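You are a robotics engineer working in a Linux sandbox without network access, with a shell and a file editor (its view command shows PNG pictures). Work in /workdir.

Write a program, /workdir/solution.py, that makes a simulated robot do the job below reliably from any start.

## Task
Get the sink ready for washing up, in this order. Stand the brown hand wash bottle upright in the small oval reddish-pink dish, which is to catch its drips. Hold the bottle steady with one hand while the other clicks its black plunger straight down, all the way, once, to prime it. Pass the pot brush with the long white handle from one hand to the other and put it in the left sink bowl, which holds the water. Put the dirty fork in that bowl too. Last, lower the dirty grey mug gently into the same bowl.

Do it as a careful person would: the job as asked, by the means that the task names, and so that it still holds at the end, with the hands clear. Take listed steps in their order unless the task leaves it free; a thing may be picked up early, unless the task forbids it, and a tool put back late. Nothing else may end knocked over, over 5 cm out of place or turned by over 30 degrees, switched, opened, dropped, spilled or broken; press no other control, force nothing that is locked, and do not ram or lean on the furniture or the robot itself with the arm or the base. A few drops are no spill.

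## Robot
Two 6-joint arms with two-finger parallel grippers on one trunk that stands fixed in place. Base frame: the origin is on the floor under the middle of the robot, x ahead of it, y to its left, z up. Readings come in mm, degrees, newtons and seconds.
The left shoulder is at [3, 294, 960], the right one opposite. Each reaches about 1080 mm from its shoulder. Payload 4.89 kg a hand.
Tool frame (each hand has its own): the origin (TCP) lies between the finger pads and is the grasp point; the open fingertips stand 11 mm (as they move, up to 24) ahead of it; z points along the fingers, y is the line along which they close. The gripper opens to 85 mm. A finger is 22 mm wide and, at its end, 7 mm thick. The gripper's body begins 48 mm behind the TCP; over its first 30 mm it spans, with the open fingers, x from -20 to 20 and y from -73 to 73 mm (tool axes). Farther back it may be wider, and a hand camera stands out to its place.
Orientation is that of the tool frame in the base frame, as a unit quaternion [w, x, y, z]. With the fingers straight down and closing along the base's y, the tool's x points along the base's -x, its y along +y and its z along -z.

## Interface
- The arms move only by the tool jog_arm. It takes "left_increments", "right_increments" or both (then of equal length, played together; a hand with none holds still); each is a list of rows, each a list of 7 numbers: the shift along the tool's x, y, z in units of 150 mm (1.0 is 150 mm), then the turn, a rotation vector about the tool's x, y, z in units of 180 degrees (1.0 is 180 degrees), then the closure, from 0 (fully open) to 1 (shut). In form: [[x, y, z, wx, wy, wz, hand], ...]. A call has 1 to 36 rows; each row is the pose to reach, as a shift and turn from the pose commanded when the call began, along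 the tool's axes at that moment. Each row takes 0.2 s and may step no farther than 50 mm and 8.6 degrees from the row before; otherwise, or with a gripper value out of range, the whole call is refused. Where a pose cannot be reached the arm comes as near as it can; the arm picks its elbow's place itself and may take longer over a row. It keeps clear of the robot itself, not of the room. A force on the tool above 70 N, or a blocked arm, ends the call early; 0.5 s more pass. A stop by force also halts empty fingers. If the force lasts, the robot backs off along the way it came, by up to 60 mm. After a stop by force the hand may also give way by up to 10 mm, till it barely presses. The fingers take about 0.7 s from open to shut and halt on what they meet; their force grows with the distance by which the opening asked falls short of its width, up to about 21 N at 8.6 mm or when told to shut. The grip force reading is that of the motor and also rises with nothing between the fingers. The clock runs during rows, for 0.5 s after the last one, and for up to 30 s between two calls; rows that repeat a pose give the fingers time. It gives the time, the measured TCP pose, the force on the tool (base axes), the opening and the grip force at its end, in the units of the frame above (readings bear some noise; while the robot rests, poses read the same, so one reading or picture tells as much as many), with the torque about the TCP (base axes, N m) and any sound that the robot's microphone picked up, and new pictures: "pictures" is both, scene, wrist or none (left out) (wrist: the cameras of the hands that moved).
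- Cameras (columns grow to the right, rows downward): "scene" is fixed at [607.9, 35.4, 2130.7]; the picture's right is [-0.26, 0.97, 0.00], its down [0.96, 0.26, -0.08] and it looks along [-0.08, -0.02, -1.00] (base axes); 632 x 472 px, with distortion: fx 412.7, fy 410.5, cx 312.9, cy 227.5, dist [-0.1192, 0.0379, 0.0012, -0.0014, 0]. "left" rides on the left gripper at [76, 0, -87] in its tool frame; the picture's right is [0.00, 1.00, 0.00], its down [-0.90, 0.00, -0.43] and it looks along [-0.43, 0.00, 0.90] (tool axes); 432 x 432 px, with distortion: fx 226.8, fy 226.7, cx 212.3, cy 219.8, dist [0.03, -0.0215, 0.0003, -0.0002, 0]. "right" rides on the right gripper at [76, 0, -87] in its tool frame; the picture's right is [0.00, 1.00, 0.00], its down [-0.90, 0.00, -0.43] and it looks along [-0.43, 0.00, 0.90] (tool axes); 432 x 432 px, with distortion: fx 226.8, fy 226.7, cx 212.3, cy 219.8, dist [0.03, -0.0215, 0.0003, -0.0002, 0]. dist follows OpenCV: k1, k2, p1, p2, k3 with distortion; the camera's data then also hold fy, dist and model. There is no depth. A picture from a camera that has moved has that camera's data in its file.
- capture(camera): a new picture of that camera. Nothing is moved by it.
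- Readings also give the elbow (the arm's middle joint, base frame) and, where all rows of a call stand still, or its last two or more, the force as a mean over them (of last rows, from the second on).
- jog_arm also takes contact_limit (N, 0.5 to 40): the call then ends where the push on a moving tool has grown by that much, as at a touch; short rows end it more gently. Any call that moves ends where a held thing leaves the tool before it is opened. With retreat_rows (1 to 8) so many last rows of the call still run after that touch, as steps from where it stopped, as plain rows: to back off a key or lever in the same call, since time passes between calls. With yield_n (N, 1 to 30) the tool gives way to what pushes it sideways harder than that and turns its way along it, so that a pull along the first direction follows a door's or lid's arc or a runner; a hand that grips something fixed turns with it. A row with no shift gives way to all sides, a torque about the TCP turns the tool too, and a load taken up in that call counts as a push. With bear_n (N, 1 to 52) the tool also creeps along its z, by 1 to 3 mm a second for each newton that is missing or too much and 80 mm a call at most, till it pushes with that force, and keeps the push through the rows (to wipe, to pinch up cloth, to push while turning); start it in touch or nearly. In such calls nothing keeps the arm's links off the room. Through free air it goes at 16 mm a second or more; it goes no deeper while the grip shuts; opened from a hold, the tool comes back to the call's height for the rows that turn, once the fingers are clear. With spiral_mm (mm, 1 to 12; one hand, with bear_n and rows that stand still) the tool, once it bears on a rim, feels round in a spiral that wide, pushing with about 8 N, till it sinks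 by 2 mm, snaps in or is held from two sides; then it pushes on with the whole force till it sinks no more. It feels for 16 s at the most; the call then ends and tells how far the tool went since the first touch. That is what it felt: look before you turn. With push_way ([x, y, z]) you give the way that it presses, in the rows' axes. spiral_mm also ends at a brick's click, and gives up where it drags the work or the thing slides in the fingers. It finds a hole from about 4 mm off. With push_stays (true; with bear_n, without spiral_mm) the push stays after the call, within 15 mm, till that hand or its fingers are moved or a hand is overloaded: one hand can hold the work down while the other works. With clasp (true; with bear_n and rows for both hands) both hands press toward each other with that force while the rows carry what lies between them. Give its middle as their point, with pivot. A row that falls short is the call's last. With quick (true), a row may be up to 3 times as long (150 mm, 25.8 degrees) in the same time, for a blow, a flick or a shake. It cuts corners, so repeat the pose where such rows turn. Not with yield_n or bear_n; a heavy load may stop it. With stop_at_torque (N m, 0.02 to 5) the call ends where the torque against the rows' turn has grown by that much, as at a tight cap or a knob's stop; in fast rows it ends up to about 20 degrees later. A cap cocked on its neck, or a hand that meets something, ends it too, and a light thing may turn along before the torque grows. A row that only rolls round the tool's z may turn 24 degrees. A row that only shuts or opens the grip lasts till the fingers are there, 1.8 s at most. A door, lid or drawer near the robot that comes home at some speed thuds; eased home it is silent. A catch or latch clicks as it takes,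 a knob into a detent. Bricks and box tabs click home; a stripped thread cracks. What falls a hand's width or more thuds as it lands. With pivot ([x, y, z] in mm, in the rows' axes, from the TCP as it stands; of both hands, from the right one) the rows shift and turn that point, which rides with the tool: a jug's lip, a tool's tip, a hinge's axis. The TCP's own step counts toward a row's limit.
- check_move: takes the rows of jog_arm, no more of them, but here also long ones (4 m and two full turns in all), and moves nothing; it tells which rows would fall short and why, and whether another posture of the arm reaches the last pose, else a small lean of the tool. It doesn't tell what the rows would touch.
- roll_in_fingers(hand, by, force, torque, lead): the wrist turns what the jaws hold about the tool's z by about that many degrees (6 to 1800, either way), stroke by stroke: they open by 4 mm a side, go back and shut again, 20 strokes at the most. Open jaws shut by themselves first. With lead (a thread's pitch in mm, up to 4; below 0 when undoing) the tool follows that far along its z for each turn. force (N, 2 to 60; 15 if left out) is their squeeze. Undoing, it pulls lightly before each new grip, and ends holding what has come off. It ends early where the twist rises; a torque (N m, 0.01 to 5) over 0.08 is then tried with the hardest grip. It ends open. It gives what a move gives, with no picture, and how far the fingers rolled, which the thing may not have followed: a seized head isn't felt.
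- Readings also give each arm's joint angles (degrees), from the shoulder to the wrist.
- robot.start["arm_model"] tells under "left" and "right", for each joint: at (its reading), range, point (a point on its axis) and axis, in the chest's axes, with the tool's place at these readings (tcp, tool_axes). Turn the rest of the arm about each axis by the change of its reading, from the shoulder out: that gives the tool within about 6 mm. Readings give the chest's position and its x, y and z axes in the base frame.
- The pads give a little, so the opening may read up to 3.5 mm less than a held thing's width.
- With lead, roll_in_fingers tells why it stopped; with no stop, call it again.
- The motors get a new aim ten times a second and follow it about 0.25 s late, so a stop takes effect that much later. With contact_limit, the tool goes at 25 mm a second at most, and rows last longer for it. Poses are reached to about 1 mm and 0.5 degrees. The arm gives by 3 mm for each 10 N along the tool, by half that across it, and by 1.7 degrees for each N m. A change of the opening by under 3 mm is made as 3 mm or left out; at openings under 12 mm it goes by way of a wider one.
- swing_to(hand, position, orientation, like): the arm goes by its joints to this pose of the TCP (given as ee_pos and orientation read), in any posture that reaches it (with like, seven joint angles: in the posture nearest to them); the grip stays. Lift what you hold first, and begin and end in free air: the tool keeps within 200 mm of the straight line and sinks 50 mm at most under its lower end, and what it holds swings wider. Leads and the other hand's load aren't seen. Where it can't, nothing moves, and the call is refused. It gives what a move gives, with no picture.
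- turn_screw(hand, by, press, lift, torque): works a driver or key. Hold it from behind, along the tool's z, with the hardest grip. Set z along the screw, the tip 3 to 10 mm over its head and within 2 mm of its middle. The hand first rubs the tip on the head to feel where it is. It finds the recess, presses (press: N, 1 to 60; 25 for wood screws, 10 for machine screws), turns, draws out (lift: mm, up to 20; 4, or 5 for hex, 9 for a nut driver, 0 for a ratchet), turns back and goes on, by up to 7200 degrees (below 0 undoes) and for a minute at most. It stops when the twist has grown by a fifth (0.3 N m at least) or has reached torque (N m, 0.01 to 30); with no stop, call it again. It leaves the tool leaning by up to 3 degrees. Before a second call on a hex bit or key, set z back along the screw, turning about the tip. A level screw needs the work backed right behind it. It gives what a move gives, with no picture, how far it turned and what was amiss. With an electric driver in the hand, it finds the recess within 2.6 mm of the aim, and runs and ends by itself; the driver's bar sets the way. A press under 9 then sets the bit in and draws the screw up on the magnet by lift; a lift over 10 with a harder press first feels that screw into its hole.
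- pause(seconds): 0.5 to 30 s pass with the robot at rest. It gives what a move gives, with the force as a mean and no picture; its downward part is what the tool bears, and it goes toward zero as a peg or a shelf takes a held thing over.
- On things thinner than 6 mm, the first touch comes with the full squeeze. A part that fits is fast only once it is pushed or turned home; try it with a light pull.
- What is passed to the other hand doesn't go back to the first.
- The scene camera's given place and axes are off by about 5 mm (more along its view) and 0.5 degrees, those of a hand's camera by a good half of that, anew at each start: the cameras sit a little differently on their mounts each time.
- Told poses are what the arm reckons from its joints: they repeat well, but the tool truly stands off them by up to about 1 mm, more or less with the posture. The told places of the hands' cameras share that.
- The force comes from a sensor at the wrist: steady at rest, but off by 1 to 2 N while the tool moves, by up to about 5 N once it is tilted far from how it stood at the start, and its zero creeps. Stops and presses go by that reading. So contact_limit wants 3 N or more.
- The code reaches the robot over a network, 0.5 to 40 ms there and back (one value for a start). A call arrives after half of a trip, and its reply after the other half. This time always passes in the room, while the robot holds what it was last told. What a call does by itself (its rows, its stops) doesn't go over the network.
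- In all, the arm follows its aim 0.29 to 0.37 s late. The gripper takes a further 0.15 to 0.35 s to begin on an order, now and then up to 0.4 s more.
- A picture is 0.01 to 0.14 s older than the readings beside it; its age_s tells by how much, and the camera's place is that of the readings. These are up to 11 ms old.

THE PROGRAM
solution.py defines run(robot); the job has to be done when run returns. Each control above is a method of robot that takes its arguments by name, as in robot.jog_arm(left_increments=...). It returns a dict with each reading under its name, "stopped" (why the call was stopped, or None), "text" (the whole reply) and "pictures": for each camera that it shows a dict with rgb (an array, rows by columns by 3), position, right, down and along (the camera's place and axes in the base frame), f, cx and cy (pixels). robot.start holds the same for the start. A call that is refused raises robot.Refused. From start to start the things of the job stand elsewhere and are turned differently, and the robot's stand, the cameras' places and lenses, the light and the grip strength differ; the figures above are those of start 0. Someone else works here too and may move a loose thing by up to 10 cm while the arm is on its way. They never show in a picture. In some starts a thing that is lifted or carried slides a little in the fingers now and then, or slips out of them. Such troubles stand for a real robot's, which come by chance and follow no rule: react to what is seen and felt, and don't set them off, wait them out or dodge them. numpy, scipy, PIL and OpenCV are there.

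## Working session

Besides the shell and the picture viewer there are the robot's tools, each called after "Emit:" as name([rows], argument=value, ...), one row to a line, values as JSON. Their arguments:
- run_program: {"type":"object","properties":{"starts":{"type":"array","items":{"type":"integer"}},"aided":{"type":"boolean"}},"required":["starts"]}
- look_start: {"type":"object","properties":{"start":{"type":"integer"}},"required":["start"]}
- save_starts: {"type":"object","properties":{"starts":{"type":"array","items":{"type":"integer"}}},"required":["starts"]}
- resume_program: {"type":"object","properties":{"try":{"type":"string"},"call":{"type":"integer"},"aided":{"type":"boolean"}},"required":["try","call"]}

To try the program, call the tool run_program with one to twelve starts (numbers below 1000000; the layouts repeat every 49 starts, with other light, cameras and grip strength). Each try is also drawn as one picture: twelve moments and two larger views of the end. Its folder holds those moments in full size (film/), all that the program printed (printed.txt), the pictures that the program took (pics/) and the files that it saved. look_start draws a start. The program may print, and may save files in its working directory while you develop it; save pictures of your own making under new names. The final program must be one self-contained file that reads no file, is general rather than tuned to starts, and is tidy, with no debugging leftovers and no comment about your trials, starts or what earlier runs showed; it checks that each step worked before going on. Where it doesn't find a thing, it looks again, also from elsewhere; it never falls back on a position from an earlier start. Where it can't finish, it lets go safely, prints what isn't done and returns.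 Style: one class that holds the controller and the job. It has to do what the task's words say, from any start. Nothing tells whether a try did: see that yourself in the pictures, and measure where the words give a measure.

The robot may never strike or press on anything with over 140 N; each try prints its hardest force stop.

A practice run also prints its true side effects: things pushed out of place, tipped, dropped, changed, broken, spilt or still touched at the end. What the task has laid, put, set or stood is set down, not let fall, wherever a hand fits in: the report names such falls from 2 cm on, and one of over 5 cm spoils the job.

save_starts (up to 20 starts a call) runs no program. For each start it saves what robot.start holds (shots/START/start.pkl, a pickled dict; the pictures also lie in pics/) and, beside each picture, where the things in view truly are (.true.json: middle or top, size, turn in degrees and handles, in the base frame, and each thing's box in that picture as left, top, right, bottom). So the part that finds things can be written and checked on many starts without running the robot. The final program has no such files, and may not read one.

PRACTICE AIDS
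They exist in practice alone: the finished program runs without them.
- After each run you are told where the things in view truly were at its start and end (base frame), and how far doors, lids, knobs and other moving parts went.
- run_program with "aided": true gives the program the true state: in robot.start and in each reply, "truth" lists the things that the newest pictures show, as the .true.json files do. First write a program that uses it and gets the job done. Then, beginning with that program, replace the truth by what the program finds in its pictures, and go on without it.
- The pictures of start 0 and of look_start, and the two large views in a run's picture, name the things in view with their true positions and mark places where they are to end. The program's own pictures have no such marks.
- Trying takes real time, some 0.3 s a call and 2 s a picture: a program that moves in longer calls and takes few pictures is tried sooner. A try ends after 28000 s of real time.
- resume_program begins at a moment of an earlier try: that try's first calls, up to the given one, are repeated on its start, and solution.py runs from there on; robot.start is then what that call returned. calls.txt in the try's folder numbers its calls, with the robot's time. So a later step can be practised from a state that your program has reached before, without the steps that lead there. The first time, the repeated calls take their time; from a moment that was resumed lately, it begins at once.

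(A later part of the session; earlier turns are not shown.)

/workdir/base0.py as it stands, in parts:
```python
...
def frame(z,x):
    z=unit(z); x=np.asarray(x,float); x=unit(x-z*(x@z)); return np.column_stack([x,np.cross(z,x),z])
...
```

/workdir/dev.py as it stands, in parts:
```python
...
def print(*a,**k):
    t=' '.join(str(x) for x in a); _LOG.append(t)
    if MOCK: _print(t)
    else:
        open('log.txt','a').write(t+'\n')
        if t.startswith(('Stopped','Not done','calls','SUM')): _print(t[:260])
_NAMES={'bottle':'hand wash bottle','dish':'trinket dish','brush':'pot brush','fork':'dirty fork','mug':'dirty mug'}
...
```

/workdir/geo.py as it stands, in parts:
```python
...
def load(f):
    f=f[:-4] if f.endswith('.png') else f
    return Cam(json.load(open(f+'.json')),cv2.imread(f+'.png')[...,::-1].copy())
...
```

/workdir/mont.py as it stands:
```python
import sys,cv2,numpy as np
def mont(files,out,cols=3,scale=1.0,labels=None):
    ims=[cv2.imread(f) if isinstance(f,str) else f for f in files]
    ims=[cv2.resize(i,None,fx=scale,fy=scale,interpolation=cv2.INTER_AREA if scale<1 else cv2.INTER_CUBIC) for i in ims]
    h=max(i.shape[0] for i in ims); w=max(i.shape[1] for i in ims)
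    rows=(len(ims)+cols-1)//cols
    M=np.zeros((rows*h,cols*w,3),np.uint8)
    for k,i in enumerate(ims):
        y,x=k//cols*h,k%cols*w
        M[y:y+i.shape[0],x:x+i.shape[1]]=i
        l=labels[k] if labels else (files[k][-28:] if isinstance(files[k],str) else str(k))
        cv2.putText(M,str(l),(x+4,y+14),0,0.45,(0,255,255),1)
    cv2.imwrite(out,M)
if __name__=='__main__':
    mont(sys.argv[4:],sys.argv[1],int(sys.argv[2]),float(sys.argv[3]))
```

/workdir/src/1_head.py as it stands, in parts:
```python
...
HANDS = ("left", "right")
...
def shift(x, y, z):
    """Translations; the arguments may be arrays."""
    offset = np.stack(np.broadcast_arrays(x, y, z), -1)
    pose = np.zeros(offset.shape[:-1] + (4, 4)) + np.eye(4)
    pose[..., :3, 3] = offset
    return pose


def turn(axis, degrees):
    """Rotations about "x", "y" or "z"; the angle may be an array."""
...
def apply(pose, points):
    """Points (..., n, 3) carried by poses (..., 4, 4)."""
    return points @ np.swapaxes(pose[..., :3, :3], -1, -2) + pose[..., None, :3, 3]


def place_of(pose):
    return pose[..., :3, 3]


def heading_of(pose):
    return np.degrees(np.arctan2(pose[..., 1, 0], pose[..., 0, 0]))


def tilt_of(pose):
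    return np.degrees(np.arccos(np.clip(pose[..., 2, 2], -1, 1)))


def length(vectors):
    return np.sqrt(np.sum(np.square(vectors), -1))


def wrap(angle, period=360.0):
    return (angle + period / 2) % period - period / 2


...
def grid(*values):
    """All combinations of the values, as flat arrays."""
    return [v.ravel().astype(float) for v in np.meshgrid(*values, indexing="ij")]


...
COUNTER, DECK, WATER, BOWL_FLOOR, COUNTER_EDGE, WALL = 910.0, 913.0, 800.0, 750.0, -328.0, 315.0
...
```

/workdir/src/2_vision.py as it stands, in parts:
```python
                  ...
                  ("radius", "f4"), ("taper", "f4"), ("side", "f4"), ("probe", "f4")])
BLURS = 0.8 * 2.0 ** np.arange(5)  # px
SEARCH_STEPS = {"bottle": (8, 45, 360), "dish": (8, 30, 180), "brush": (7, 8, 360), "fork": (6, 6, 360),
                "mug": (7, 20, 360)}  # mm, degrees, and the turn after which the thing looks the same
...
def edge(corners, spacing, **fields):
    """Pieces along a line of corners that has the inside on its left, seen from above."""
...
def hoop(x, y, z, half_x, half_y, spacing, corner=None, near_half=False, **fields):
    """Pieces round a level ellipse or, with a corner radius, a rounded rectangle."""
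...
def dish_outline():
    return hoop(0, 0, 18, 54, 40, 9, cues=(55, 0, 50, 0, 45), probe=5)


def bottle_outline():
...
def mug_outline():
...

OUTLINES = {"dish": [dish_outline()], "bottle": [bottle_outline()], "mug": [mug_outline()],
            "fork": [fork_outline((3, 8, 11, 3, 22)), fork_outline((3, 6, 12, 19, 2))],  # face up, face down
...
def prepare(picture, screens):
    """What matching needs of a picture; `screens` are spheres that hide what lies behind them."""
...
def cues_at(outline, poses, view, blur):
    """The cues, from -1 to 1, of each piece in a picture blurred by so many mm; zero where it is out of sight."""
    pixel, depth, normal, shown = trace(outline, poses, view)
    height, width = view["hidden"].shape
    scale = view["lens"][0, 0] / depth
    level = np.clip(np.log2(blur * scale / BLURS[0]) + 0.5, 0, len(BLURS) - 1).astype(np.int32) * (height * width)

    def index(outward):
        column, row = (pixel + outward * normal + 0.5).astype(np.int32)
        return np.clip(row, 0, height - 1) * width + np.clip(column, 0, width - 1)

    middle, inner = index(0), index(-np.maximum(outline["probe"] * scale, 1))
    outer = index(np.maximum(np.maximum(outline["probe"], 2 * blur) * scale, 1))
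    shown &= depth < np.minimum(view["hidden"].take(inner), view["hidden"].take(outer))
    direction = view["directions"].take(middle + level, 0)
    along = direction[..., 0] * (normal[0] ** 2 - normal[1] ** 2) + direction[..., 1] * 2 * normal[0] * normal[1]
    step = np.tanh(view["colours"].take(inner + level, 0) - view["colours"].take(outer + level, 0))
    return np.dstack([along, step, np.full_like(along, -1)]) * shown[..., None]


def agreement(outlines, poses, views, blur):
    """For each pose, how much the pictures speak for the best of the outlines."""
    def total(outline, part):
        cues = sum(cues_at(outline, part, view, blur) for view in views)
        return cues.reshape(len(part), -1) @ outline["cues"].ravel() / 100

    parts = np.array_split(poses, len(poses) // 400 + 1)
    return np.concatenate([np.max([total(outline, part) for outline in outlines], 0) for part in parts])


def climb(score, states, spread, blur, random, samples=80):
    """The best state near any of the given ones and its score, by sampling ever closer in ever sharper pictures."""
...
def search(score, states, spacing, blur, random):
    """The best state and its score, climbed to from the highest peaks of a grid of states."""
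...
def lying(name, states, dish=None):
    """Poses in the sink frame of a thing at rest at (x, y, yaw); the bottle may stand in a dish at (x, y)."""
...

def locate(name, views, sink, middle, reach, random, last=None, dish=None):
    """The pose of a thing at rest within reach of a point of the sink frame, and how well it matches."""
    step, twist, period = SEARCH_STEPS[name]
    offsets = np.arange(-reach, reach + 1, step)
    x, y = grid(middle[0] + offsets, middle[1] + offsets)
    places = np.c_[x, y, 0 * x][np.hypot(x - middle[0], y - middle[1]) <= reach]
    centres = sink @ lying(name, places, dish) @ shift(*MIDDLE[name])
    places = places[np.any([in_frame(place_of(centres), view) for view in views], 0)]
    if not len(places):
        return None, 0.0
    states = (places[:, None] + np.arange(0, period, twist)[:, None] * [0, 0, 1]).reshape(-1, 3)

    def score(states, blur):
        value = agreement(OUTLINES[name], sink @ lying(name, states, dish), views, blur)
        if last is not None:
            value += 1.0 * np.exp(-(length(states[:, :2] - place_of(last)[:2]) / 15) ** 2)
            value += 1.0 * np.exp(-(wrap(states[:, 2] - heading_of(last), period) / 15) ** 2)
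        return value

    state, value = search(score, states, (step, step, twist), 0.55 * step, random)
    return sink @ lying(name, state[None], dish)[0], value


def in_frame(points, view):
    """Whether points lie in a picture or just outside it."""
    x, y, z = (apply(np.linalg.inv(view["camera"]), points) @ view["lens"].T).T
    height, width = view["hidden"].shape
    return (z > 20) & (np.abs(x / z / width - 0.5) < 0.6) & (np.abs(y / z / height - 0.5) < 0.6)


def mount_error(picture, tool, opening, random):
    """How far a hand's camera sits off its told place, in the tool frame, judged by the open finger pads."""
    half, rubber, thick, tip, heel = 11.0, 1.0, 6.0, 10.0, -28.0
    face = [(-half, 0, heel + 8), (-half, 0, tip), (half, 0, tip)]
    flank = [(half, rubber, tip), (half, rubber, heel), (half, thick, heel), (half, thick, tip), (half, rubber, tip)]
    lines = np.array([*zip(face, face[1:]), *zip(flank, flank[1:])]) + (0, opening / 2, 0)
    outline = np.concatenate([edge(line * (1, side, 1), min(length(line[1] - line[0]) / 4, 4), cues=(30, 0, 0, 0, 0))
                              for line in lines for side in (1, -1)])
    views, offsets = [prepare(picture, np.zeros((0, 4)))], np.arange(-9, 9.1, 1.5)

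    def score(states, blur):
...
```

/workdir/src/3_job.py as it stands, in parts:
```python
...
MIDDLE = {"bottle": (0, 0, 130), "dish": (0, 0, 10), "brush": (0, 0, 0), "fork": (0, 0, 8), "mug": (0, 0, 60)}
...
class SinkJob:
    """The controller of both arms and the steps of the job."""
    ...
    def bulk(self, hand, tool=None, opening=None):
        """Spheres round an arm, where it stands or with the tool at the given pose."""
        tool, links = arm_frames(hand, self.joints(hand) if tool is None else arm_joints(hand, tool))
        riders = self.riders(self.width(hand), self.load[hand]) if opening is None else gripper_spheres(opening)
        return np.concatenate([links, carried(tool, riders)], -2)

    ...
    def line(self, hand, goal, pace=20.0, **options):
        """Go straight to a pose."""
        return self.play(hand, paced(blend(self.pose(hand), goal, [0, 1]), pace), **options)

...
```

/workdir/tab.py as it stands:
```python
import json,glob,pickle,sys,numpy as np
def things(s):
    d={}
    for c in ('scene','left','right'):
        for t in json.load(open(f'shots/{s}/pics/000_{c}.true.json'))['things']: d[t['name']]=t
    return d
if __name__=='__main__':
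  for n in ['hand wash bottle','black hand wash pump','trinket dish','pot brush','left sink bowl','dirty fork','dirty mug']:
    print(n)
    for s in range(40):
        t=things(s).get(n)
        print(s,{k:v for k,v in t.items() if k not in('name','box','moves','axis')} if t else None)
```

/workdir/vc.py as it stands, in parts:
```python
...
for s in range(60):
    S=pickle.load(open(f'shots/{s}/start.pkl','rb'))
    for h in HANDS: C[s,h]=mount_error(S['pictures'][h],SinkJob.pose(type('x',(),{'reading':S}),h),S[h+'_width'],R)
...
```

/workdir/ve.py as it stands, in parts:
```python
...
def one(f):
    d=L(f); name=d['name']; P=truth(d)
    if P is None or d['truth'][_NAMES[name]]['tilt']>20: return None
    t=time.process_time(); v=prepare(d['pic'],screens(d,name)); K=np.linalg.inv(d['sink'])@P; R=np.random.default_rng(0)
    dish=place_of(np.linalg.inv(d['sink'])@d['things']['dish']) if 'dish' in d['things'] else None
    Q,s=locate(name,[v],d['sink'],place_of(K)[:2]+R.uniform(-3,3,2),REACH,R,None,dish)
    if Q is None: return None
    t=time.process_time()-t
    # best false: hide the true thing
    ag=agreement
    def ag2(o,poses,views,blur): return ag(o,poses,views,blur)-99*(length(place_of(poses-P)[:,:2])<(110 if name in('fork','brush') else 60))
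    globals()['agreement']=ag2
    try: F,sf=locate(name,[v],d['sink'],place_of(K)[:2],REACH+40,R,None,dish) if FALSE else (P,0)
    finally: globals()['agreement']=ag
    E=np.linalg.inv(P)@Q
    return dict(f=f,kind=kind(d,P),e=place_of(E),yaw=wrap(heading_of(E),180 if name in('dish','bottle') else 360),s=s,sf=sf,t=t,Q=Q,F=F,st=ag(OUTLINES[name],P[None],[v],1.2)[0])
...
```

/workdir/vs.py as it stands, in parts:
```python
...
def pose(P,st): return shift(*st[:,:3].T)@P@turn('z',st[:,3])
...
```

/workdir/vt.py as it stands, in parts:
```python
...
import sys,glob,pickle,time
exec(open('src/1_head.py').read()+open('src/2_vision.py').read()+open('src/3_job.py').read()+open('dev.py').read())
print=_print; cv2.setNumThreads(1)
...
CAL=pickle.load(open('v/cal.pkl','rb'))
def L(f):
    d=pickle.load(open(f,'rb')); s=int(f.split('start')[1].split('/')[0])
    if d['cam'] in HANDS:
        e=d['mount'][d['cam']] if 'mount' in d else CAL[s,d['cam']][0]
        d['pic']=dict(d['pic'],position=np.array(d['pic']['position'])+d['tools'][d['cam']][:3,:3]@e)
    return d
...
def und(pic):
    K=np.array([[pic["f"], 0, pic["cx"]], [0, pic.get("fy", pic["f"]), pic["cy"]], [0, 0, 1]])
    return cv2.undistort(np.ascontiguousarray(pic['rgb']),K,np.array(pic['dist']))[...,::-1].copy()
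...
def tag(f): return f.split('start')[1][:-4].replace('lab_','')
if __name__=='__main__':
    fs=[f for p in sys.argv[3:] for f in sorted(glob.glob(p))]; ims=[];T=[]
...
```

View /workdir/v/a.png

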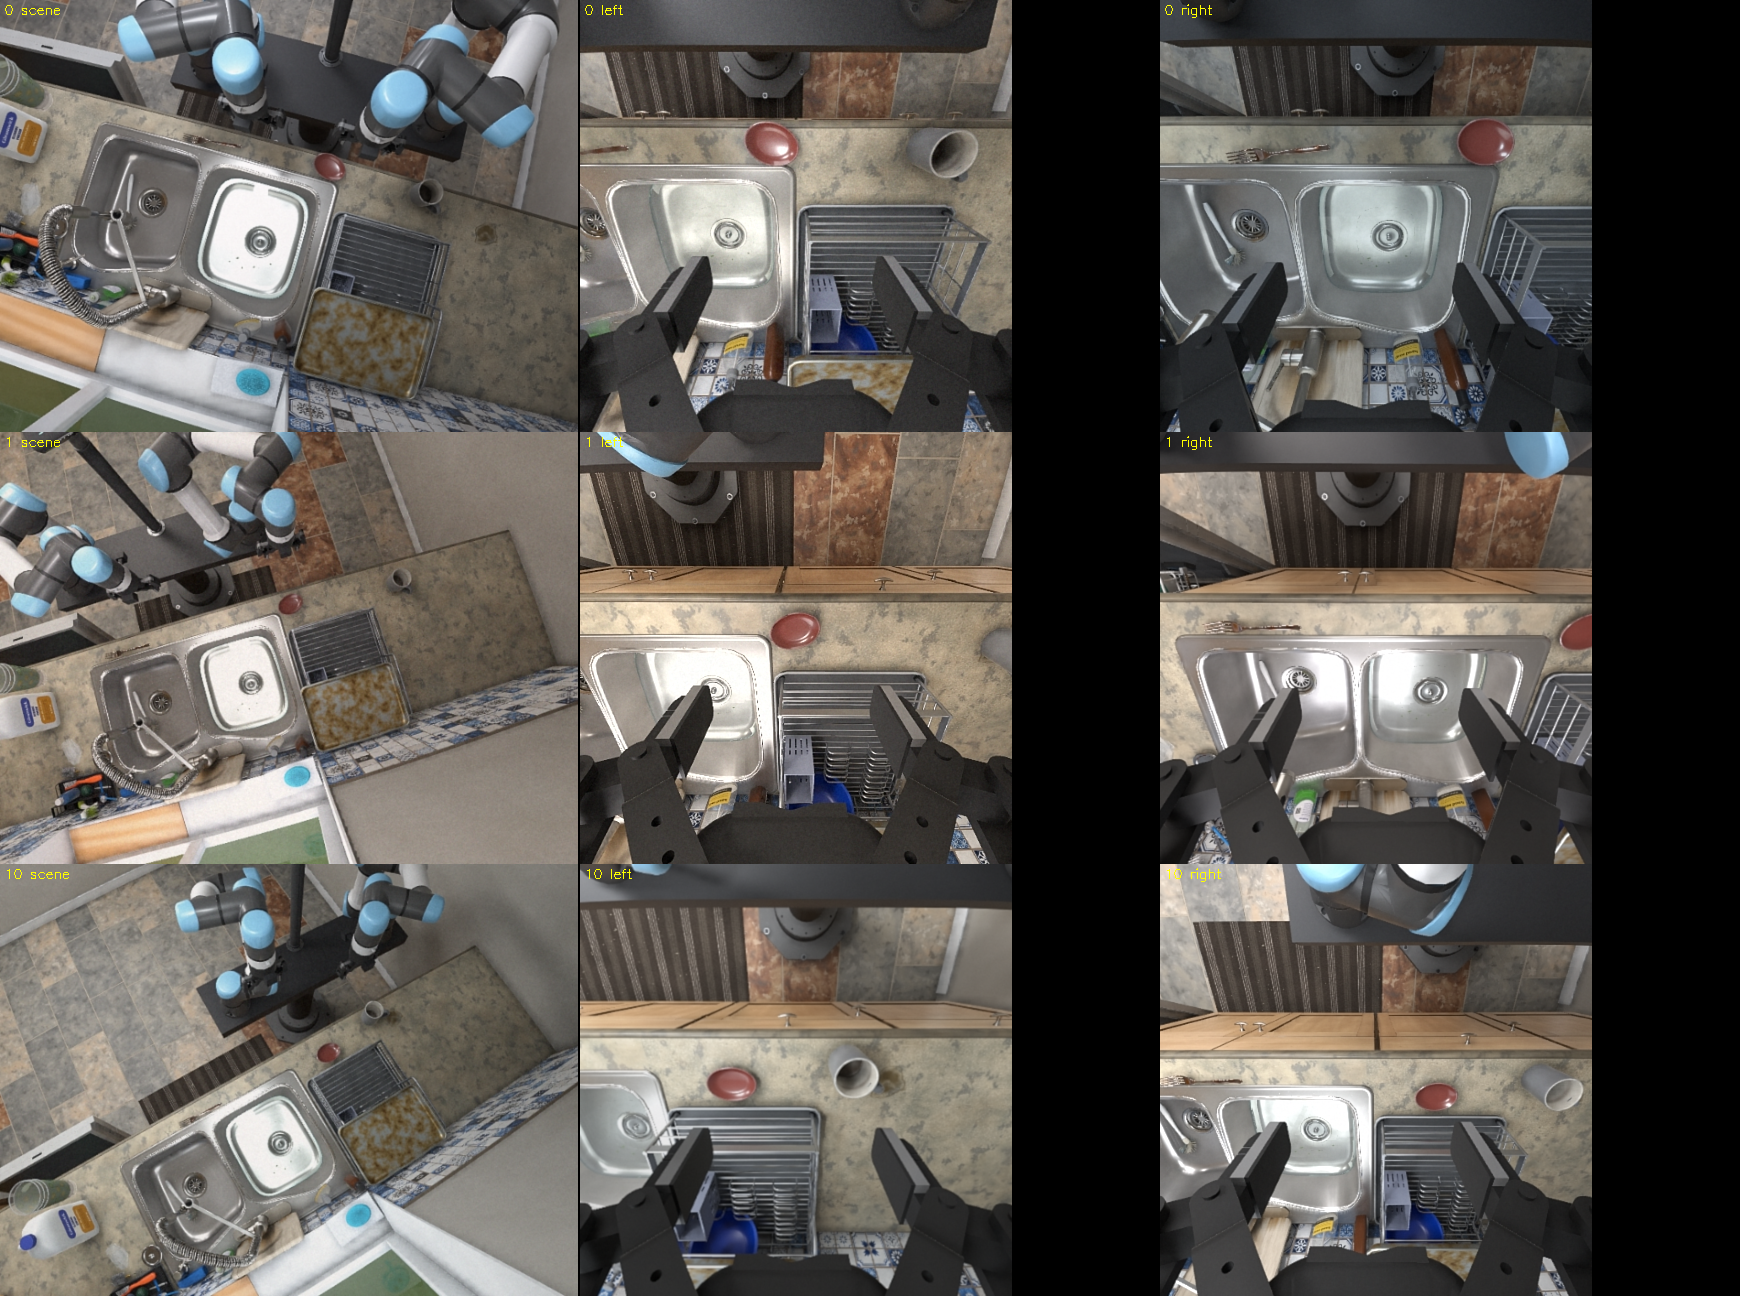

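```bash
cd /workdir && cat > vk.py <<'E'
exec(open('vt.py').read().split("if __name__")[0])
from tab import things
def start_views(s,cal=True):
    st=pickle.load(open(f'shots/{s}/start.pkl','rb')); j=SinkJob(type('r',(),{'start':st})); S=np.vstack([j.bulk(h) for h in HANDS]); pics={}
    for c,p in st['pictures'].items():
        if c in HANDS and cal: p=dict(p,position=np.array(p['position'])+j.pose(c)[:3,:3]@CAL[s,c][0])
        pics[c]=p
    b=things(s)['left sink bowl']['top']
    return pics,{c:prepare(p,S) for c,p in pics.items()},shift(b[0],b[1],0.)
if __name__=='__main__':
  out=[]
  for Z in (913,750):
    X,Y=np.meshgrid(np.arange(-380,320.),np.arange(700,-700.,-1),indexing='ij'); acc=np.zeros(X.shape+(3,)); w=np.zeros(X.shape)
    for s in range(0,49):
        pics,V,K=start_views(s)
        for c in HANDS:
            v=V[c]; P=apply(np.linalg.inv(v['camera'])@K,np.stack([X,Y,0*X+Z],-1).reshape(-1,3))@v['lens'].T
            u=(P[:,:2]/P[:,2:]).reshape(X.shape+(2,)).astype(np.float32); im=cv2.remap(und(pics[c]),u[...,0],u[...,1],cv2.INTER_LINEAR); ok=cv2.remap(np.isinf(v['hidden']).astype(np.uint8),u[...,0],u[...,1],cv2.INTER_NEAREST)
            acc+=im*ok[...,None]; w+=ok
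    im=(acc/np.maximum(w,1)[...,None]*1.2).clip(0,255).astype(np.uint8); np.save(f'v/ortho{Z}.npy',im)
    for x in range(-300,301,100): cv2.putText(im,str(x),(0,x+380+4),0,0.4,(0,255,255)); cv2.line(im,(35,x+380),(50,x+380),(0,255,255))
    for y in range(-600,601,100): cv2.putText(im,str(y),(700-y-12,12),0,0.4,(0,255,255)); cv2.line(im,(700-y,15),(700-y,30),(0,255,255))
    out.append(im)
  cv2.imwrite('v/a.png',out[0]); cv2.imwrite('v/b.png',out[1])
E
time python3 vk.py
```

```text
real	1m1.241s
user	0m58.916s
sys	0m1.167s
```

View /workdir/v/a.png

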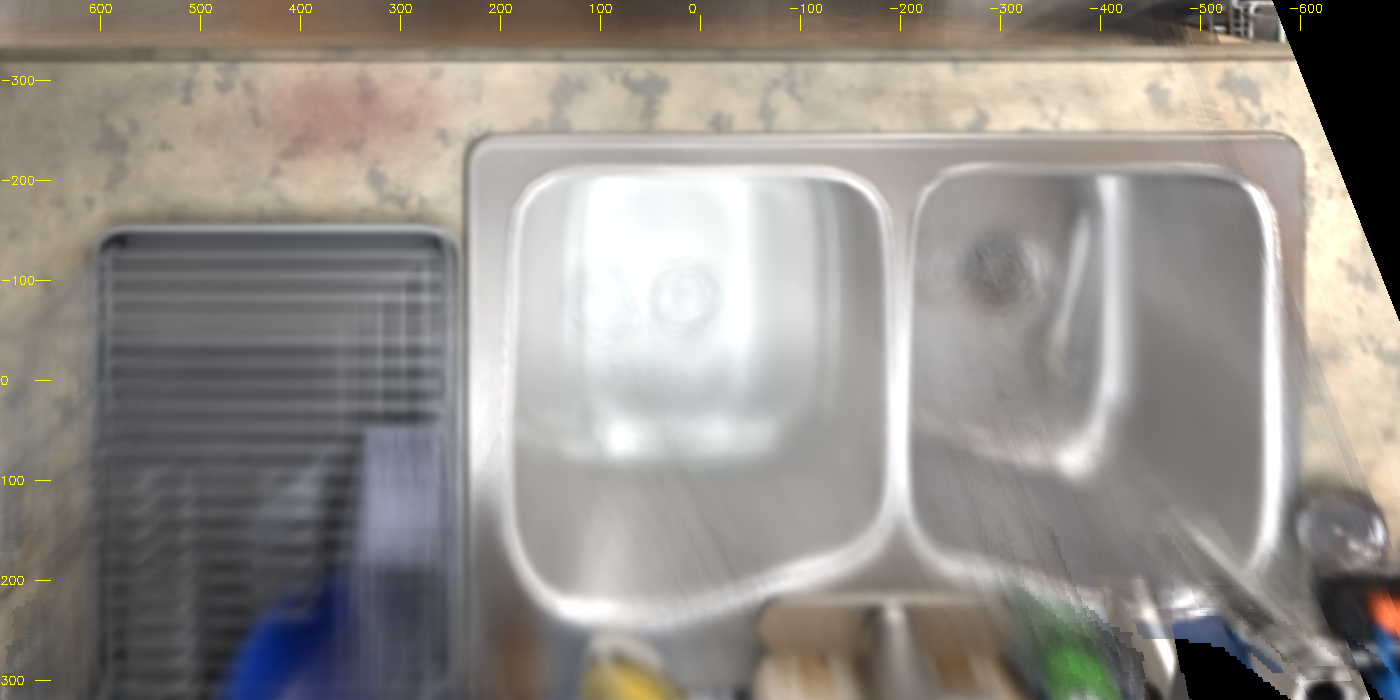

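```bash
cd /workdir && cat > vk2.py <<'E'
exec(open('vk.py').read().split("\nif __name__=='__main__':\n  out")[0])
import multiprocessing as mp
def sink_outline():
    def level(corners, z): return np.c_[corners, np.full(len(corners), z)]
    deck = [(120, 234), (-225, 234), (-247, 212), (-247, -582), (-225, -604), (60, -604)]
    left = [(140, 190), (-150, 186), (-192, 165), (-207, 120), (-207, -130), (-190, -173), (-150, -191), (130, -191), (170, -160)]
    right = [(130, -207), (-150, -210), (-193, -228), (-210, -270), (-210, -510), (-192, -553), (-150, -572), (130, -570)]
    return np.concatenate([
        edge(level(deck, DECK - 2), 25, cues=(40, 0, 0, -40, 15), probe=8),
        edge(level(left, DECK), 25, cues=(40, 0, 0, 0, 10)), edge(level(right, DECK), 25, cues=(40, 0, 0, 0, 10)),
        edge(level([(-321, 800), (-321, -600)], COUNTER), 50, cues=(40, 30, 0, 0, 15), probe=5),
        hoop(5, 22, BOWL_FLOOR, 43, 43, 25, cues=(40, 0, 0, 0, 10)), hoop(-24, -401, BOWL_FLOOR, 43, 43, 25, cues=(40, 0, 0, 0, 10))])
O=sink_outline()
def one(s):
    pics,V,K=start_views(s); R=np.random.default_rng(0); t=time.process_time()
    def placed(states): return shift(states[:,0],states[:,1],0)@turn('z',states[:,2])
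    views=list(V.values())
    def score(states,blur): return agreement([O],placed(states),views,blur)
    a,sa=search(score,np.transpose(grid(np.arange(450,950,14),np.arange(-800,500,14),(-8,-4,0,4,8))),(14,14,4),9,R)
    views=[V[h] for h in HANDS]
    b,sb=climb(score,a[None],np.array([4,4,.5]),3,R)
    T=np.r_[place_of(K)[:2],0]
    return s,a-T,sa,b-T,sb,time.process_time()-t
if __name__=='__main__':
    with mp.Pool(2) as p: r=p.map(one,range(60))
    for i in (1,3):
        e=np.array([x[i] for x in r]); s=np.array([x[i+1] for x in r]); print('mean',e.mean(0).round(2).tolist(),'sd',e.std(0).round(2).tolist(),'max',np.abs(e).max(0),'score',s.min(),np.median(s))
    print(np.mean([x[-1] for x in r]))
    for x in sorted(r,key=lambda x:-length(x[3][:2]))[:5]: print(x)
E
time python3 vk2.py
```

```text
mean [1.45, 0.5, -0.08] sd [3.17, 3.89, 0.28] max [13.  11.4  0.9] score 54.365536 79.742874
mean [2.71, -0.58, -0.05] sd [1.44, 2.7, 0.15] max [5.8 6.3 0.4] score 38.656918 53.142136
0.9188204964500003
(34, array([ 1.1, -5.7, -0.5]), np.float32(79.71281), array([ 4.7, -5. , -0.1]), np.float32(67.77589), 0.9300520600000013)
(38, array([2., 6., 0.]), np.float32(69.67539), array([ 1.8,  6.3, -0.2]), np.float32(38.656918), 0.9298886589999995)
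(53, array([ 4.4, -3. ,  0.1]), np.float32(84.83942), array([4.3, 4.6, 0.1]), np.float32(51.70252), 0.8847220900000039)
(51, array([-1.7, -4.8, -0.9]), np.float32(64.8263), array([ 5.1, -3.4, -0.1]), np.float32(47.21052), 0.7671671700000005)
(59, array([6.5, 3.8, 0.2]), np.float32(65.42812), array([ 2.2, -5.6, -0.2]), np.float32(41.048363), 0.6931134200000031)
real	0m45.915s
user	1m24.338s
sys	0m1.315s
```

```bash
cd /workdir
python3 - <<'E'
exec(open('vt.py').read().split("if __name__")[0])
import collections
rows=collections.defaultdict(list)
for f in sorted(glob.glob('runs/0*/lab_*_held_*')+glob.glob('runs/0*/lab_*_release_*')):
    d=pickle.load(open(f,'rb')); h=d['extra']; name=d['name']; t=d['truth'].get(_NAMES[name]) if d['truth'] else None
    if t is None or d['cam']!=h: continue
    P=d['tools'][h]@d['load'][h][1]
    c={'mug':(19,0,47.5),'brush':(0,6,6),'bottle':(0,0,93.5),'fork':(0,0,12)}[name]
    e=np.array(t['centre'])-apply(P,np.array([c],float))[0]
    rows[name].append((tag(f),e.round(0).tolist(),round(float(tilt_of(P))),t['tilt'],round(float(wrap(t['yaw']-heading_of(P))))))
for n,R in rows.items():
    print(n,len(R),'median',np.median([r[1] for r in R],0))
    for r in R:
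        if length(np.array(r[1]))>{'bottle':3.5,'mug':12,'fork':6,'brush':14}[n] or abs(r[2]-r[3])>{'bottle':2,'mug':10,'fork':6,'brush':40}[n]: print('  ',r)
E
```

```text
bottle 69 median [0. 0. 0.]
   ('12/022_held_bottle_right', [-0.0, -1.0, -5.0], 0, 0, -1)
   ('12/025_held_bottle_right', [-0.0, -1.0, -5.0], 0, 0, -1)
   ('12/028_release_bottle_right', [1.0, -0.0, -4.0], 0, 0, -1)
   ('8/022_held_bottle_right', [-1.0, 0.0, -6.0], 0, 0, 1)
   ('8/025_held_bottle_right', [-1.0, -1.0, -6.0], 0, 0, 1)
   ('8/030_release_bottle_right', [-1.0, -0.0, -7.0], 0, 0, 0)
brush 40 median [ 1.   2.  -0.5]
fork 30 median [ 0.  0. -1.]
mug 30 median [1. 1. 0.]
```

```bash
cd /workdir && python3 - <<'E'
p='src/2_vision.py'; s=open(p).read()
s=s.replace('''OUTLINES = {"dish"''','''def sink_outline():
    """The rim of the sink and of its bowls, the counter's edge and the drains, in the sink frame."""
    deck = [(120, 234), (-222, 234), (-244, 212), (-244, -582), (-222, -604), (60, -604)]
    left = [(140, 190), (-147, 186), (-189, 165), (-204, 120), (-204, -130), (-187, -173), (-147, -191), (130, -191)]
    right = [(130, -207), (-147, -210), (-190, -228), (-207, -270), (-207, -510), (-189, -553), (-147, -572), (130, -570)]
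    return np.concatenate([
        edge(np.insert(deck, 2, DECK - 2, 1), 25, cues=(40, 0, 0, -40, 15), probe=8),
        *(edge(np.insert(rim, 2, DECK, 1), 25, cues=(40, 0, 0, 0, 10)) for rim in (left, right)),
        edge([(-319, 800, COUNTER), (-319, -600, COUNTER)], 50, cues=(40, 30, 0, 0, 15), probe=5),
        *(hoop(x, y, BOWL_FLOOR, 43, 43, 25, cues=(40, 0, 0, 0, 10)) for x, y in ((7, 22), (-22, -401)))])


OUTLINES = {"sink": [sink_outline()], "dish"''')
s=s.replace('''"sink": [sink_outline()], "dish": [dish_outline()], "bottle": [bottle_outline()], "mug": [mug_outline()],''','''"sink": [sink_outline()], "dish": [dish_outline()], "bottle": [bottle_outline()], "mug": [mug_outline()],''')
s=s.replace('''    return np.dstack([along, step, np.full_like(along, -1)]) * shown[..., None]''','''    return np.dstack([along, step, np.full_like(along, -min(CHB / blur, 1) ** CHP)]) * shown[..., None]''')
s=s.replace('''BLURS = 0.8''','''CHB, CHP = 1.5, 1.0
BLURS = 0.8''')
a=s.index('def locate('); b=s.index('def in_frame')
s=s[:a]+'''def locate(name, views, sink, middle, reach, random, last=None, dish=None):
    """The pose of a thing at rest within reach of a point of the sink frame, and how well it matches.

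    The place and heading (x, y, yaw) at which it was last seen count a little in favour of a pose.
    """
    step, twist, period = SEARCH_STEPS[name]
    offsets = np.arange(-reach, reach + 1, step)
    x, y = grid(middle[0] + offsets, middle[1] + offsets)
    places = np.c_[x, y, 0 * x][np.hypot(x - middle[0], y - middle[1]) <= reach]
    centres = sink @ lying(name, places, dish) @ shift(*MIDDLE[name])
    places = places[np.any([in_frame(place_of(centres), view) for view in views], 0)]
    if not len(places):
        return None, 0.0

    def score(states, blur):
        value = agreement(OUTLINES[name], sink @ lying(name, states, dish), views, blur)
        if last is not None:
            value += np.exp(-(length(states[:, :2] - last[:2]) / 15) ** 2)
            value += np.exp(-(wrap(states[:, 2] - last[2], period) / 15) ** 2)
        return value

    states = (places[:, None] + np.arange(0, period, twist)[:, None] * [0, 0, 1]).reshape(-1, 3)
    found = [search(score, states, (step, step, twist), 0.55 * step, random)]
    if last is not None:
        found += [climb(score, np.tile(last, (3, 1)), (size, size, size), size / 2, random) for size in (2.5, 6.0)]
    state, value = max(found, key=lambda pair: pair[1])
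    return sink @ lying(name, state[None], dish)[0], value


def locate_sink(views, random, last=None):
    """The sink frame and how well it matches, near its last pose or anywhere ahead of the robot."""
    def placed(states):
        return shift(states[:, 0], states[:, 1], 0) @ turn("z", states[:, 2])

    def score(states, blur):
        return agreement(OUTLINES["sink"], placed(states), views, blur)

    if last is None:
        states = np.transpose(grid(np.arange(450, 950, 14), np.arange(-900, 700, 14), np.arange(-12, 13, 4)))
        state, value = search(score, states, (14, 14, 4), 9.0, random)
    else:
        state, value = climb(score, flat(last)[None], (4, 4, 0.5), 3.0, random)
    return placed(state[None])[0], value


def follow(name, tool, in_tool, views, random):
    """The pose in the tool frame of a held thing, which may have slid or turned between the pads, and its match."""
    spread = np.array(FSPREAD)

    def seats(states):
        return (shift(*states[:, :3].T) @ turn("x", states[:, 3]) @ turn("y", states[:, 4]) @ turn("z", states[:, 5])
                @ in_tool)

    def score(states, blur):
        return agreement(OUTLINES[name], tool @ seats(states), views, blur) - FK * np.sum((states / spread) ** 2, 1)

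    state, value = climb(score, np.zeros((8, 6)), spread, 3.0, random, 150)
    return seats(state[None])[0], value


FSPREAD, FK = [4.0, 1.0, 4.0, 1.0, 2.0, 1.0], 0.25


'''+s[b:]
open(p,'w').write(s)
p='src/1_head.py'; s=open(p).read()
s=s.replace('''def tilt_of(''','''def flat(pose):
    """The x, y and heading of a pose."""
    return np.r_[place_of(pose)[:2], heading_of(pose)]


def tilt_of(''')
open(p,'w').write(s)
p='ve.py'; s=open(p).read()
s=s.replace("Q,s=locate(name,[v],d['sink'],place_of(K)[:2]+R.uniform(-3,3,2),REACH,R,None,dish)","Q,s=locate(name,[v],d['sink'],place_of(K)[:2]+R.uniform(-3,3,2),REACH,R,flat(K)+R.normal(0,3,3) if os.environ.get('LAST') else None,dish)")
s=s.replace("if __name__=='__main__':\n    name","if __name__=='__main__':\n    exec(os.environ.get('X',''))\n    name")
open(p,'w').write(s)
E
grep -n -A3 "bear_n" runs/011_start7/log.txt | cut -c1-600 | head -30
for x in "CHB,CHP=1.5,0." "CHB,CHP=1.5,0.5" "CHB,CHP=1.5,1."; do echo $x; for n in mug brush; do X=$x python3 ve.py $n 130 50 | grep -v bad; done; done
```

```text
38:#47 t84.8 L play<play<prime_pump<<genexpr> n15 {'bear_n': 26, 'push_way': [-0.0012183277301594127, -0.0015864267487954258, 0.9999979994618552]} p[ 424.6  258.7 1142.1] F[-1.8  0.4 25.4] M[0.04, 0.07, 0.02] w0.0 g17.6  
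39-   off by 17.0 mm 0.2 deg q [  4.1 -16.  103.8  88.1  90.  -70.9] want [  4.3 -15.8 101.1  85.4  90.1 -70.8]
40-t: 84.8
41-left_ee_pos: [424.6, 258.7, 1142.1]
CHB,CHP=1.5,0.
mug bowl       ok 7/8 mean [ 2.3 -0.5] sd [2.1 2. ] max [6.2 3.3] yaw med 1.0 >20:2 score min 5.7 med 9.5 | false med 0.0 max 0.0 t 0.3
mug far        ok 14/14 mean [ 1.1 -0.1] sd [1.1 1.5] max [3.3 3.4] yaw med 0.3 >20:1 score min 18.8 med 21.3 | false med 0.0 max 0.0 t 0.3
mug mid        ok 20/23 mean [1.1 0.6] sd [0.7 1.1] max [2.3 2.8] yaw med 1.4 >20:7 score min 10.2 med 14.5 | false med 0.0 max 0.0 t 0.3
mug near       ok 2/4 mean [ 2.5 -0.7] sd [0.1 0.5] max [2.5 1.2] yaw med 79.4 >20:2 score min 7.9 med 8.4 | false med 0.0 max 0.0 t 0.3
brush bowl       ok 17/20 mean [-0.   1.8] sd [4.1 2.2] max [7.8 4.2] yaw med 0.8 >20:0 score min 1.4 med 6.4 | false med 0.0 max 0.0 t 0.6
brush far        ok 8/8 mean [1.4 1.6] sd [1.1 0.6] max [3.  2.9] yaw med 0.4 >20:0 score min 7.7 med 9.0 | false med 0.0 max 0.0 t 0.6
brush mid        ok 12/13 mean [1.9 0.2] sd [1.9 1. ] max [4.3 2.1] yaw med 0.3 >20:0 score min 8.3 med 9.7 | false med 0.0 max 0.0 t 0.6
brush near       ok 2/9 mean [ 1.8 -0. ] sd [0.5 0.9] max [2.3 0.9] yaw med 0.1 >20:0 score min 8.8 med 9.7 | false med 0.0 max 0.0 t 0.6
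CHB,CHP=1.5,0.5
mug bowl       ok 8/8 mean [ 2.2 -0.2] sd [1.9 1.8] max [6.3 3.3] yaw med 0.8 >20:2 score min 6.5 med 9.7 | false med 0.0 max 0.0 t 0.3
mug far        ok 14/14 mean [ 1.1 -0.1] sd [1.1 1.5] max [3.3 3.4] yaw med 0.3 >20:0 score min 20.4 med 21.3 | false med 0.0 max 0.0 t 0.3
mug mid        ok 23/23 mean [1.1 0.5] sd [0.6 1.2] max [2.3 2.7] yaw med 1.3 >20:9 score min 8.6 med 14.0 | false med 0.0 max 0.0 t 0.3
mug near       ok 4/4 mean [ 2.1 -0.6] sd [0.5 1.1] max [2.7 2. ] yaw med 63.6 >20:3 score min 7.3 med 7.7 | false med 0.0 max 0.0 t 0.3
brush bowl       ok 20/20 mean [0.1 2.2] sd [4.  2.5] max [7.8 8.4] yaw med 0.7 >20:0 score min 1.7 med 5.8 | false med 0.0 max 0.0 t 0.6
brush far        ok 8/8 mean [1.2 1.6] sd [1.7 0.6] max [3.5 2.8] yaw med 0.5 >20:0 score min 7.8 med 9.1 | false med 0.0 max 0.0 t 0.6
brush mid        ok 13/13 mean [2.2 0.2] sd [2.  0.9] max [4.3 2.2] yaw med 0.3 >20:0 score min 7.9 med 10.0 | false med 0.0 max 0.0 t 0.6
brush near       ok 9/9 mean [3.4 0.2] sd [1.4 0.6] max [5.6 0.9] yaw med 0.2 >20:0 score min 6.1 med 9.0 | false med 0.0 max 0.0 t 0.6
CHB,CHP=1.5,1.
mug bowl       ok 8/8 mean [ 2.2 -0.1] sd [1.9 1.8] max [6.2 3.4] yaw med 0.8 >20:1 score min 6.7 med 9.4 | false med 0.0 max 0.0 t 0.2
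mug far        ok 14/14 mean [ 1.1 -0. ] sd [1.1 1.5] max [3.3 3.4] yaw med 0.3 >20:0 score min 20.4 med 21.4 | false med 0.0 max 0.0 t 0.2
mug mid        ok 23/23 mean [1.1 0.5] sd [0.7 1.2] max [2.3 2.7] yaw med 5.6 >20:9 score min 8.2 med 13.9 | false med 0.0 max 0.0 t 0.3
mug near       ok 4/4 mean [ 2.  -0.6] sd [0.4 1. ] max [2.5 1.9] yaw med 57.7 >20:3 score min 7.3 med 8.1 | false med 0.0 max 0.0 t 0.3
brush bowl       ok 20/20 mean [0.1 2.2] sd [4.1 2.5] max [8.2 8.4] yaw med 0.7 >20:0 score min 1.8 med 5.9 | false med 0.0 max 0.0 t 0.6
brush far        ok 8/8 mean [1.4 1.6] sd [1.3 0.6] max [3.5 2.8] yaw med 0.5 >20:0 score min 7.4 med 9.1 | false med 0.0 max 0.0 t 0.6
brush mid        ok 13/13 mean [2.  0.2] sd [2.2 0.9] max [4.1 2.1] yaw med 0.3 >20:0 score min 8.5 med 10.0 | false med 0.0 max 0.0 t 0.6
brush near       ok 9/9 mean [2.9 0.2] sd [1.7 0.6] max [5.8 1. ] yaw med 0.2 >20:0 score min 5.8 med 9.2 | false med 0.0 max 0.0 t 0.6
```

```bash
cd /workdir && sed -i 's/-min(CHB \/ blur, 1) \*\* CHP/-min(1.3 \/ blur, 1) ** 0.75/; /^CHB, CHP/d' src/2_vision.py && for n in mug brush fork bottle dish; do python3 ve.py $n 130 110 f; done; sed -n 38,62p runs/011_start7/log.txt | cut -c1-300
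```

```text
mug bowl       ok 9/9 mean [1.9 0. ] sd [2.1 1.8] max [6.2 3.3] yaw med 0.8 >20:2 score min 6.7 med 9.8 | false med 2.5 max 4.9 t 0.2
mug far        ok 16/16 mean [1.2 0.1] sd [1.  1.5] max [3.3 3.4] yaw med 0.4 >20:0 score min 20.4 med 21.5 | false med -1.0 max 1.9 t 0.2
mug mid        ok 38/38 mean [1.1 0.2] sd [0.7 1.3] max [2.4 2.9] yaw med 1.3 >20:12 score min 7.9 med 14.0 | false med 0.2 max 1.5 t 0.3
mug near       ok 7/7 mean [ 1.7 -0.7] sd [0.9 0.9] max [2.5 1.9] yaw med 55.0 >20:5 score min 7.6 med 8.2 | false med 0.3 max 0.9 t 0.3
brush bowl       ok 30/30 mean [-0.1  2.4] sd [4.  2.5] max [8.2 8.4] yaw med 0.8 >20:0 score min 1.8 med 6.1 | false med -2.3 max 2.3 t 0.6
brush far        ok 17/17 mean [1.5 1.6] sd [1.5 1.1] max [4.3 2.9] yaw med 0.5 >20:0 score min 7.4 med 9.3 | false med 0.5 max 2.4 t 0.6
brush mid        ok 32/32 mean [1.4 0.4] sd [2.2 0.8] max [5.  2.1] yaw med 0.2 >20:0 score min 8.3 med 10.3 | false med -0.2 max 3.5 t 0.6
brush near       ok 13/13 mean [3.2 0.2] sd [1.3 0.6] max [5.9 1. ] yaw med 0.2 >20:0 score min 6.0 med 9.2 | false med 0.9 max 2.2 t 0.6
fork bowl       ok 19/19 mean [-2.2 -0.4] sd [2.6 2.7] max [7.6 4.8] yaw med 0.4 >20:0 score min 0.5 med 6.6 | false med -3.9 max 1.1 t 0.8
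fork far        ok 18/18 mean [1.  0.4] sd [1.9 0.9] max [4.  2.4] yaw med 0.3 >20:0 score min 8.6 med 13.6 | false med -2.0 max 1.8 t 0.7
fork mid        ok 42/42 mean [0.8 0.1] sd [2.1 0.8] max [4.8 1.8] yaw med 0.3 >20:0 score min 7.1 med 13.4 | false med -0.4 max 3.6 t 0.8
fork near       ok 13/14 mean [-1.3 -0.1] sd [2.4 0.5] max [6.9 1.3] yaw med 0.2 >20:0 score min 8.3 med 12.8 | false med 0.2 max 2.9 t 0.8
  bad 16/098_spot_fork_right near [    132.8     -24.5 -100910. ] 3 0.96 true 6.74
bottle dish-far   ok 7/10 mean [0.4 1.8] sd [5.7 3.4] max [9.3 5.9] yaw med 6.3 >20:2 score min 7.4 med 10.2 | false med -4.0 max 0.5 t 0.2
bottle dish-mid   ok 36/40 mean [ 0.3 -0.1] sd [1.8 2.2] max [5.4 8.2] yaw med 2.6 >20:4 score min 5.2 med 10.8 | false med -1.2 max 2.5 t 0.2
bottle dish-near  ok 9/10 mean [-0.   0.1] sd [2.2 1.8] max [3.7 3.5] yaw med 3.0 >20:1 score min 6.6 med 8.6 | false med -2.5 max 2.2 t 0.2
bottle far        ok 13/13 mean [-0.2  1.2] sd [1.4 2.7] max [2.4 6.5] yaw med 12.8 >20:6 score min 3.4 med 8.3 | false med 0.0 max 1.0 t 0.2
bottle mid        ok 27/28 mean [-1.4  0.8] sd [3.2 4.1] max [ 8.8 11.2] yaw med 8.0 >20:7 score min 1.1 med 9.0 | false med 0.5 max 1.6 t 0.2
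bottle near       ok 9/9 mean [-0.6  0.9] sd [0.9 1.4] max [2. 4.] yaw med 2.0 >20:2 score min 6.2 med 9.3 | false med 0.3 max 1.2 t 0.2
  bad 11/040_spot_bottle_left dish-far [    -84.9     -45.2 -100932. ] 72 0.55 true -7.27
  bad 15/037_spot_bottle_left dish-far [-14.8   2.    0. ] -7 9.03 true 1.52
  bad 7/032_spot_bottle_left dish-far [-10.9  -7.5   0. ] -28 7.76 true 3.09
  bad 12/031_spot_bottle_right dish-mid [-15.1   9.3   0. ] 8 8.53 true 4.41
  bad 13/036_spot_bottle_right dish-mid [-12.1   3.5   0. ] 9 10.53 true 2.65
dish dish-far   ok 12/12 mean [ 0.1 -0.1] sd [2.3 1.7] max [3.7 3.1] yaw med 2.5 >20:0 score min 8.4 med 8.8 | false med 0.2 max 3.8 t 0.2
dish far        ok 28/28 mean [-0.5  0.8] sd [1.7 2. ] max [5.5 7.3] yaw med 2.3 >20:0 score min 8.3 med 13.1 | false med -2.4 max 1.9 t 0.2
#47 t84.8 L play<play<prime_pump<<genexpr> n15 {'bear_n': 26, 'push_way': [-0.0012183277301594127, -0.0015864267487954258, 0.9999979994618552]} p[ 424.6  258.7 1142.1] F[-1.8  0.4 25.4] M[0.04, 0.07, 0.02] w0.0 g17.6  
   off by 17.0 mm 0.2 deg q [  4.1 -16.  103.8  88.1  90.  -70.9] want [  4.3 -15.8 101.1  85.4  90.1 -70.8]
t: 84.8
left_ee_pos: [424.6, 258.7, 1142.1]
left_orientation: [0.002, 0.609, 0.793, 0.001]
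left_contact_force: [-1.8, 0.4, 25.4]
left_mean force: [-1.35, 0.49, 18.42]
left_moment: [0.04, 0.07, 0.02]
left_width: 0.0
left_grip_force: 17.6
left_joint angles: [4.1, -16.0, 0.0, 103.8, 88.1, 90.0, -70.9]
left_elbow: [-56.9, 421.1, 1368.9]
right_ee_pos: [421.3, 250.8, 1086.1]
right_orientation: [0.508, -0.459, 0.626, 0.373]
right_contact_force: [2.4, -0.5, 1.6]
right_mean force: [1.92, -0.4, 1.66]
right_moment: [-0.25, 0.01, 0.19]
right_width: 26.4
right_grip_force: 27.9
right_joint angles: [42.3, 31.3, 0.0, 105.2, 212.8, 60.5, -6.8]
right_elbow: [219.0, -266.2, 1323.1]
left joints allow a turn about the tool's z of: [100.0, -240.0]
chest position: [-0.3, -0.1, 960.0]
chest axes: [[1.0, 0.0, 0.0003], [0.0, 1.0, 0.0002], [-0.0003, -0.0002, 1.0]]
{'name': 'black hand wash pump', 'centre': [422.0, 260.0, 1110.0], 'handles': [[425.0, 259.0, 1120.0]], 'moves': 'slides', 'axis': [0.0, 0.0, -1.0], 'now': 12.0, 'shut_open': [0.0, 12.0]}
```

View /workdir/v/e_bottle.png

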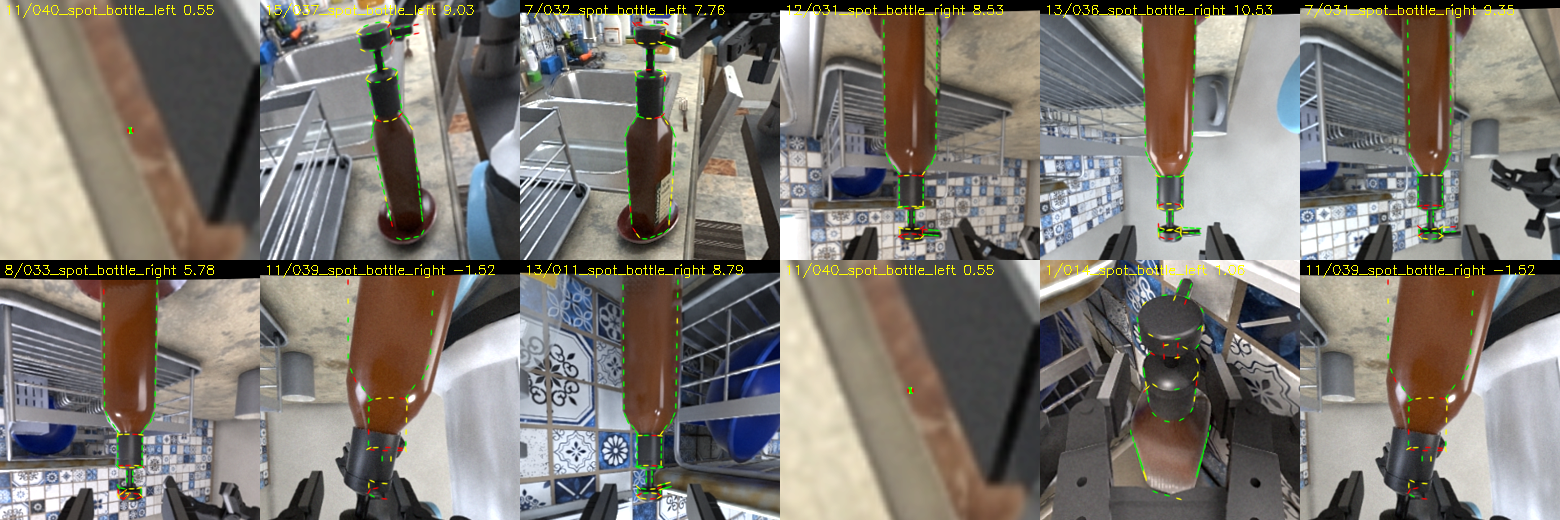

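```bash
cd /workdir && python3 vt.py 4 400 'runs/011_start15/lab_037_spot_bottle*' 'runs/011_start7/lab_03[12]_spot_bottle*' 'runs/011_start12/lab_031_spot_bottle*' 'runs/011_start13/lab_036_spot_bottle*' 'runs/011_start8/lab_033_spot_bottle*' 'runs/011_start13/lab_011_spot_bottle*' 'runs/011_start1/lab_014_spot_bottle*'
```

```text
(no output)
```

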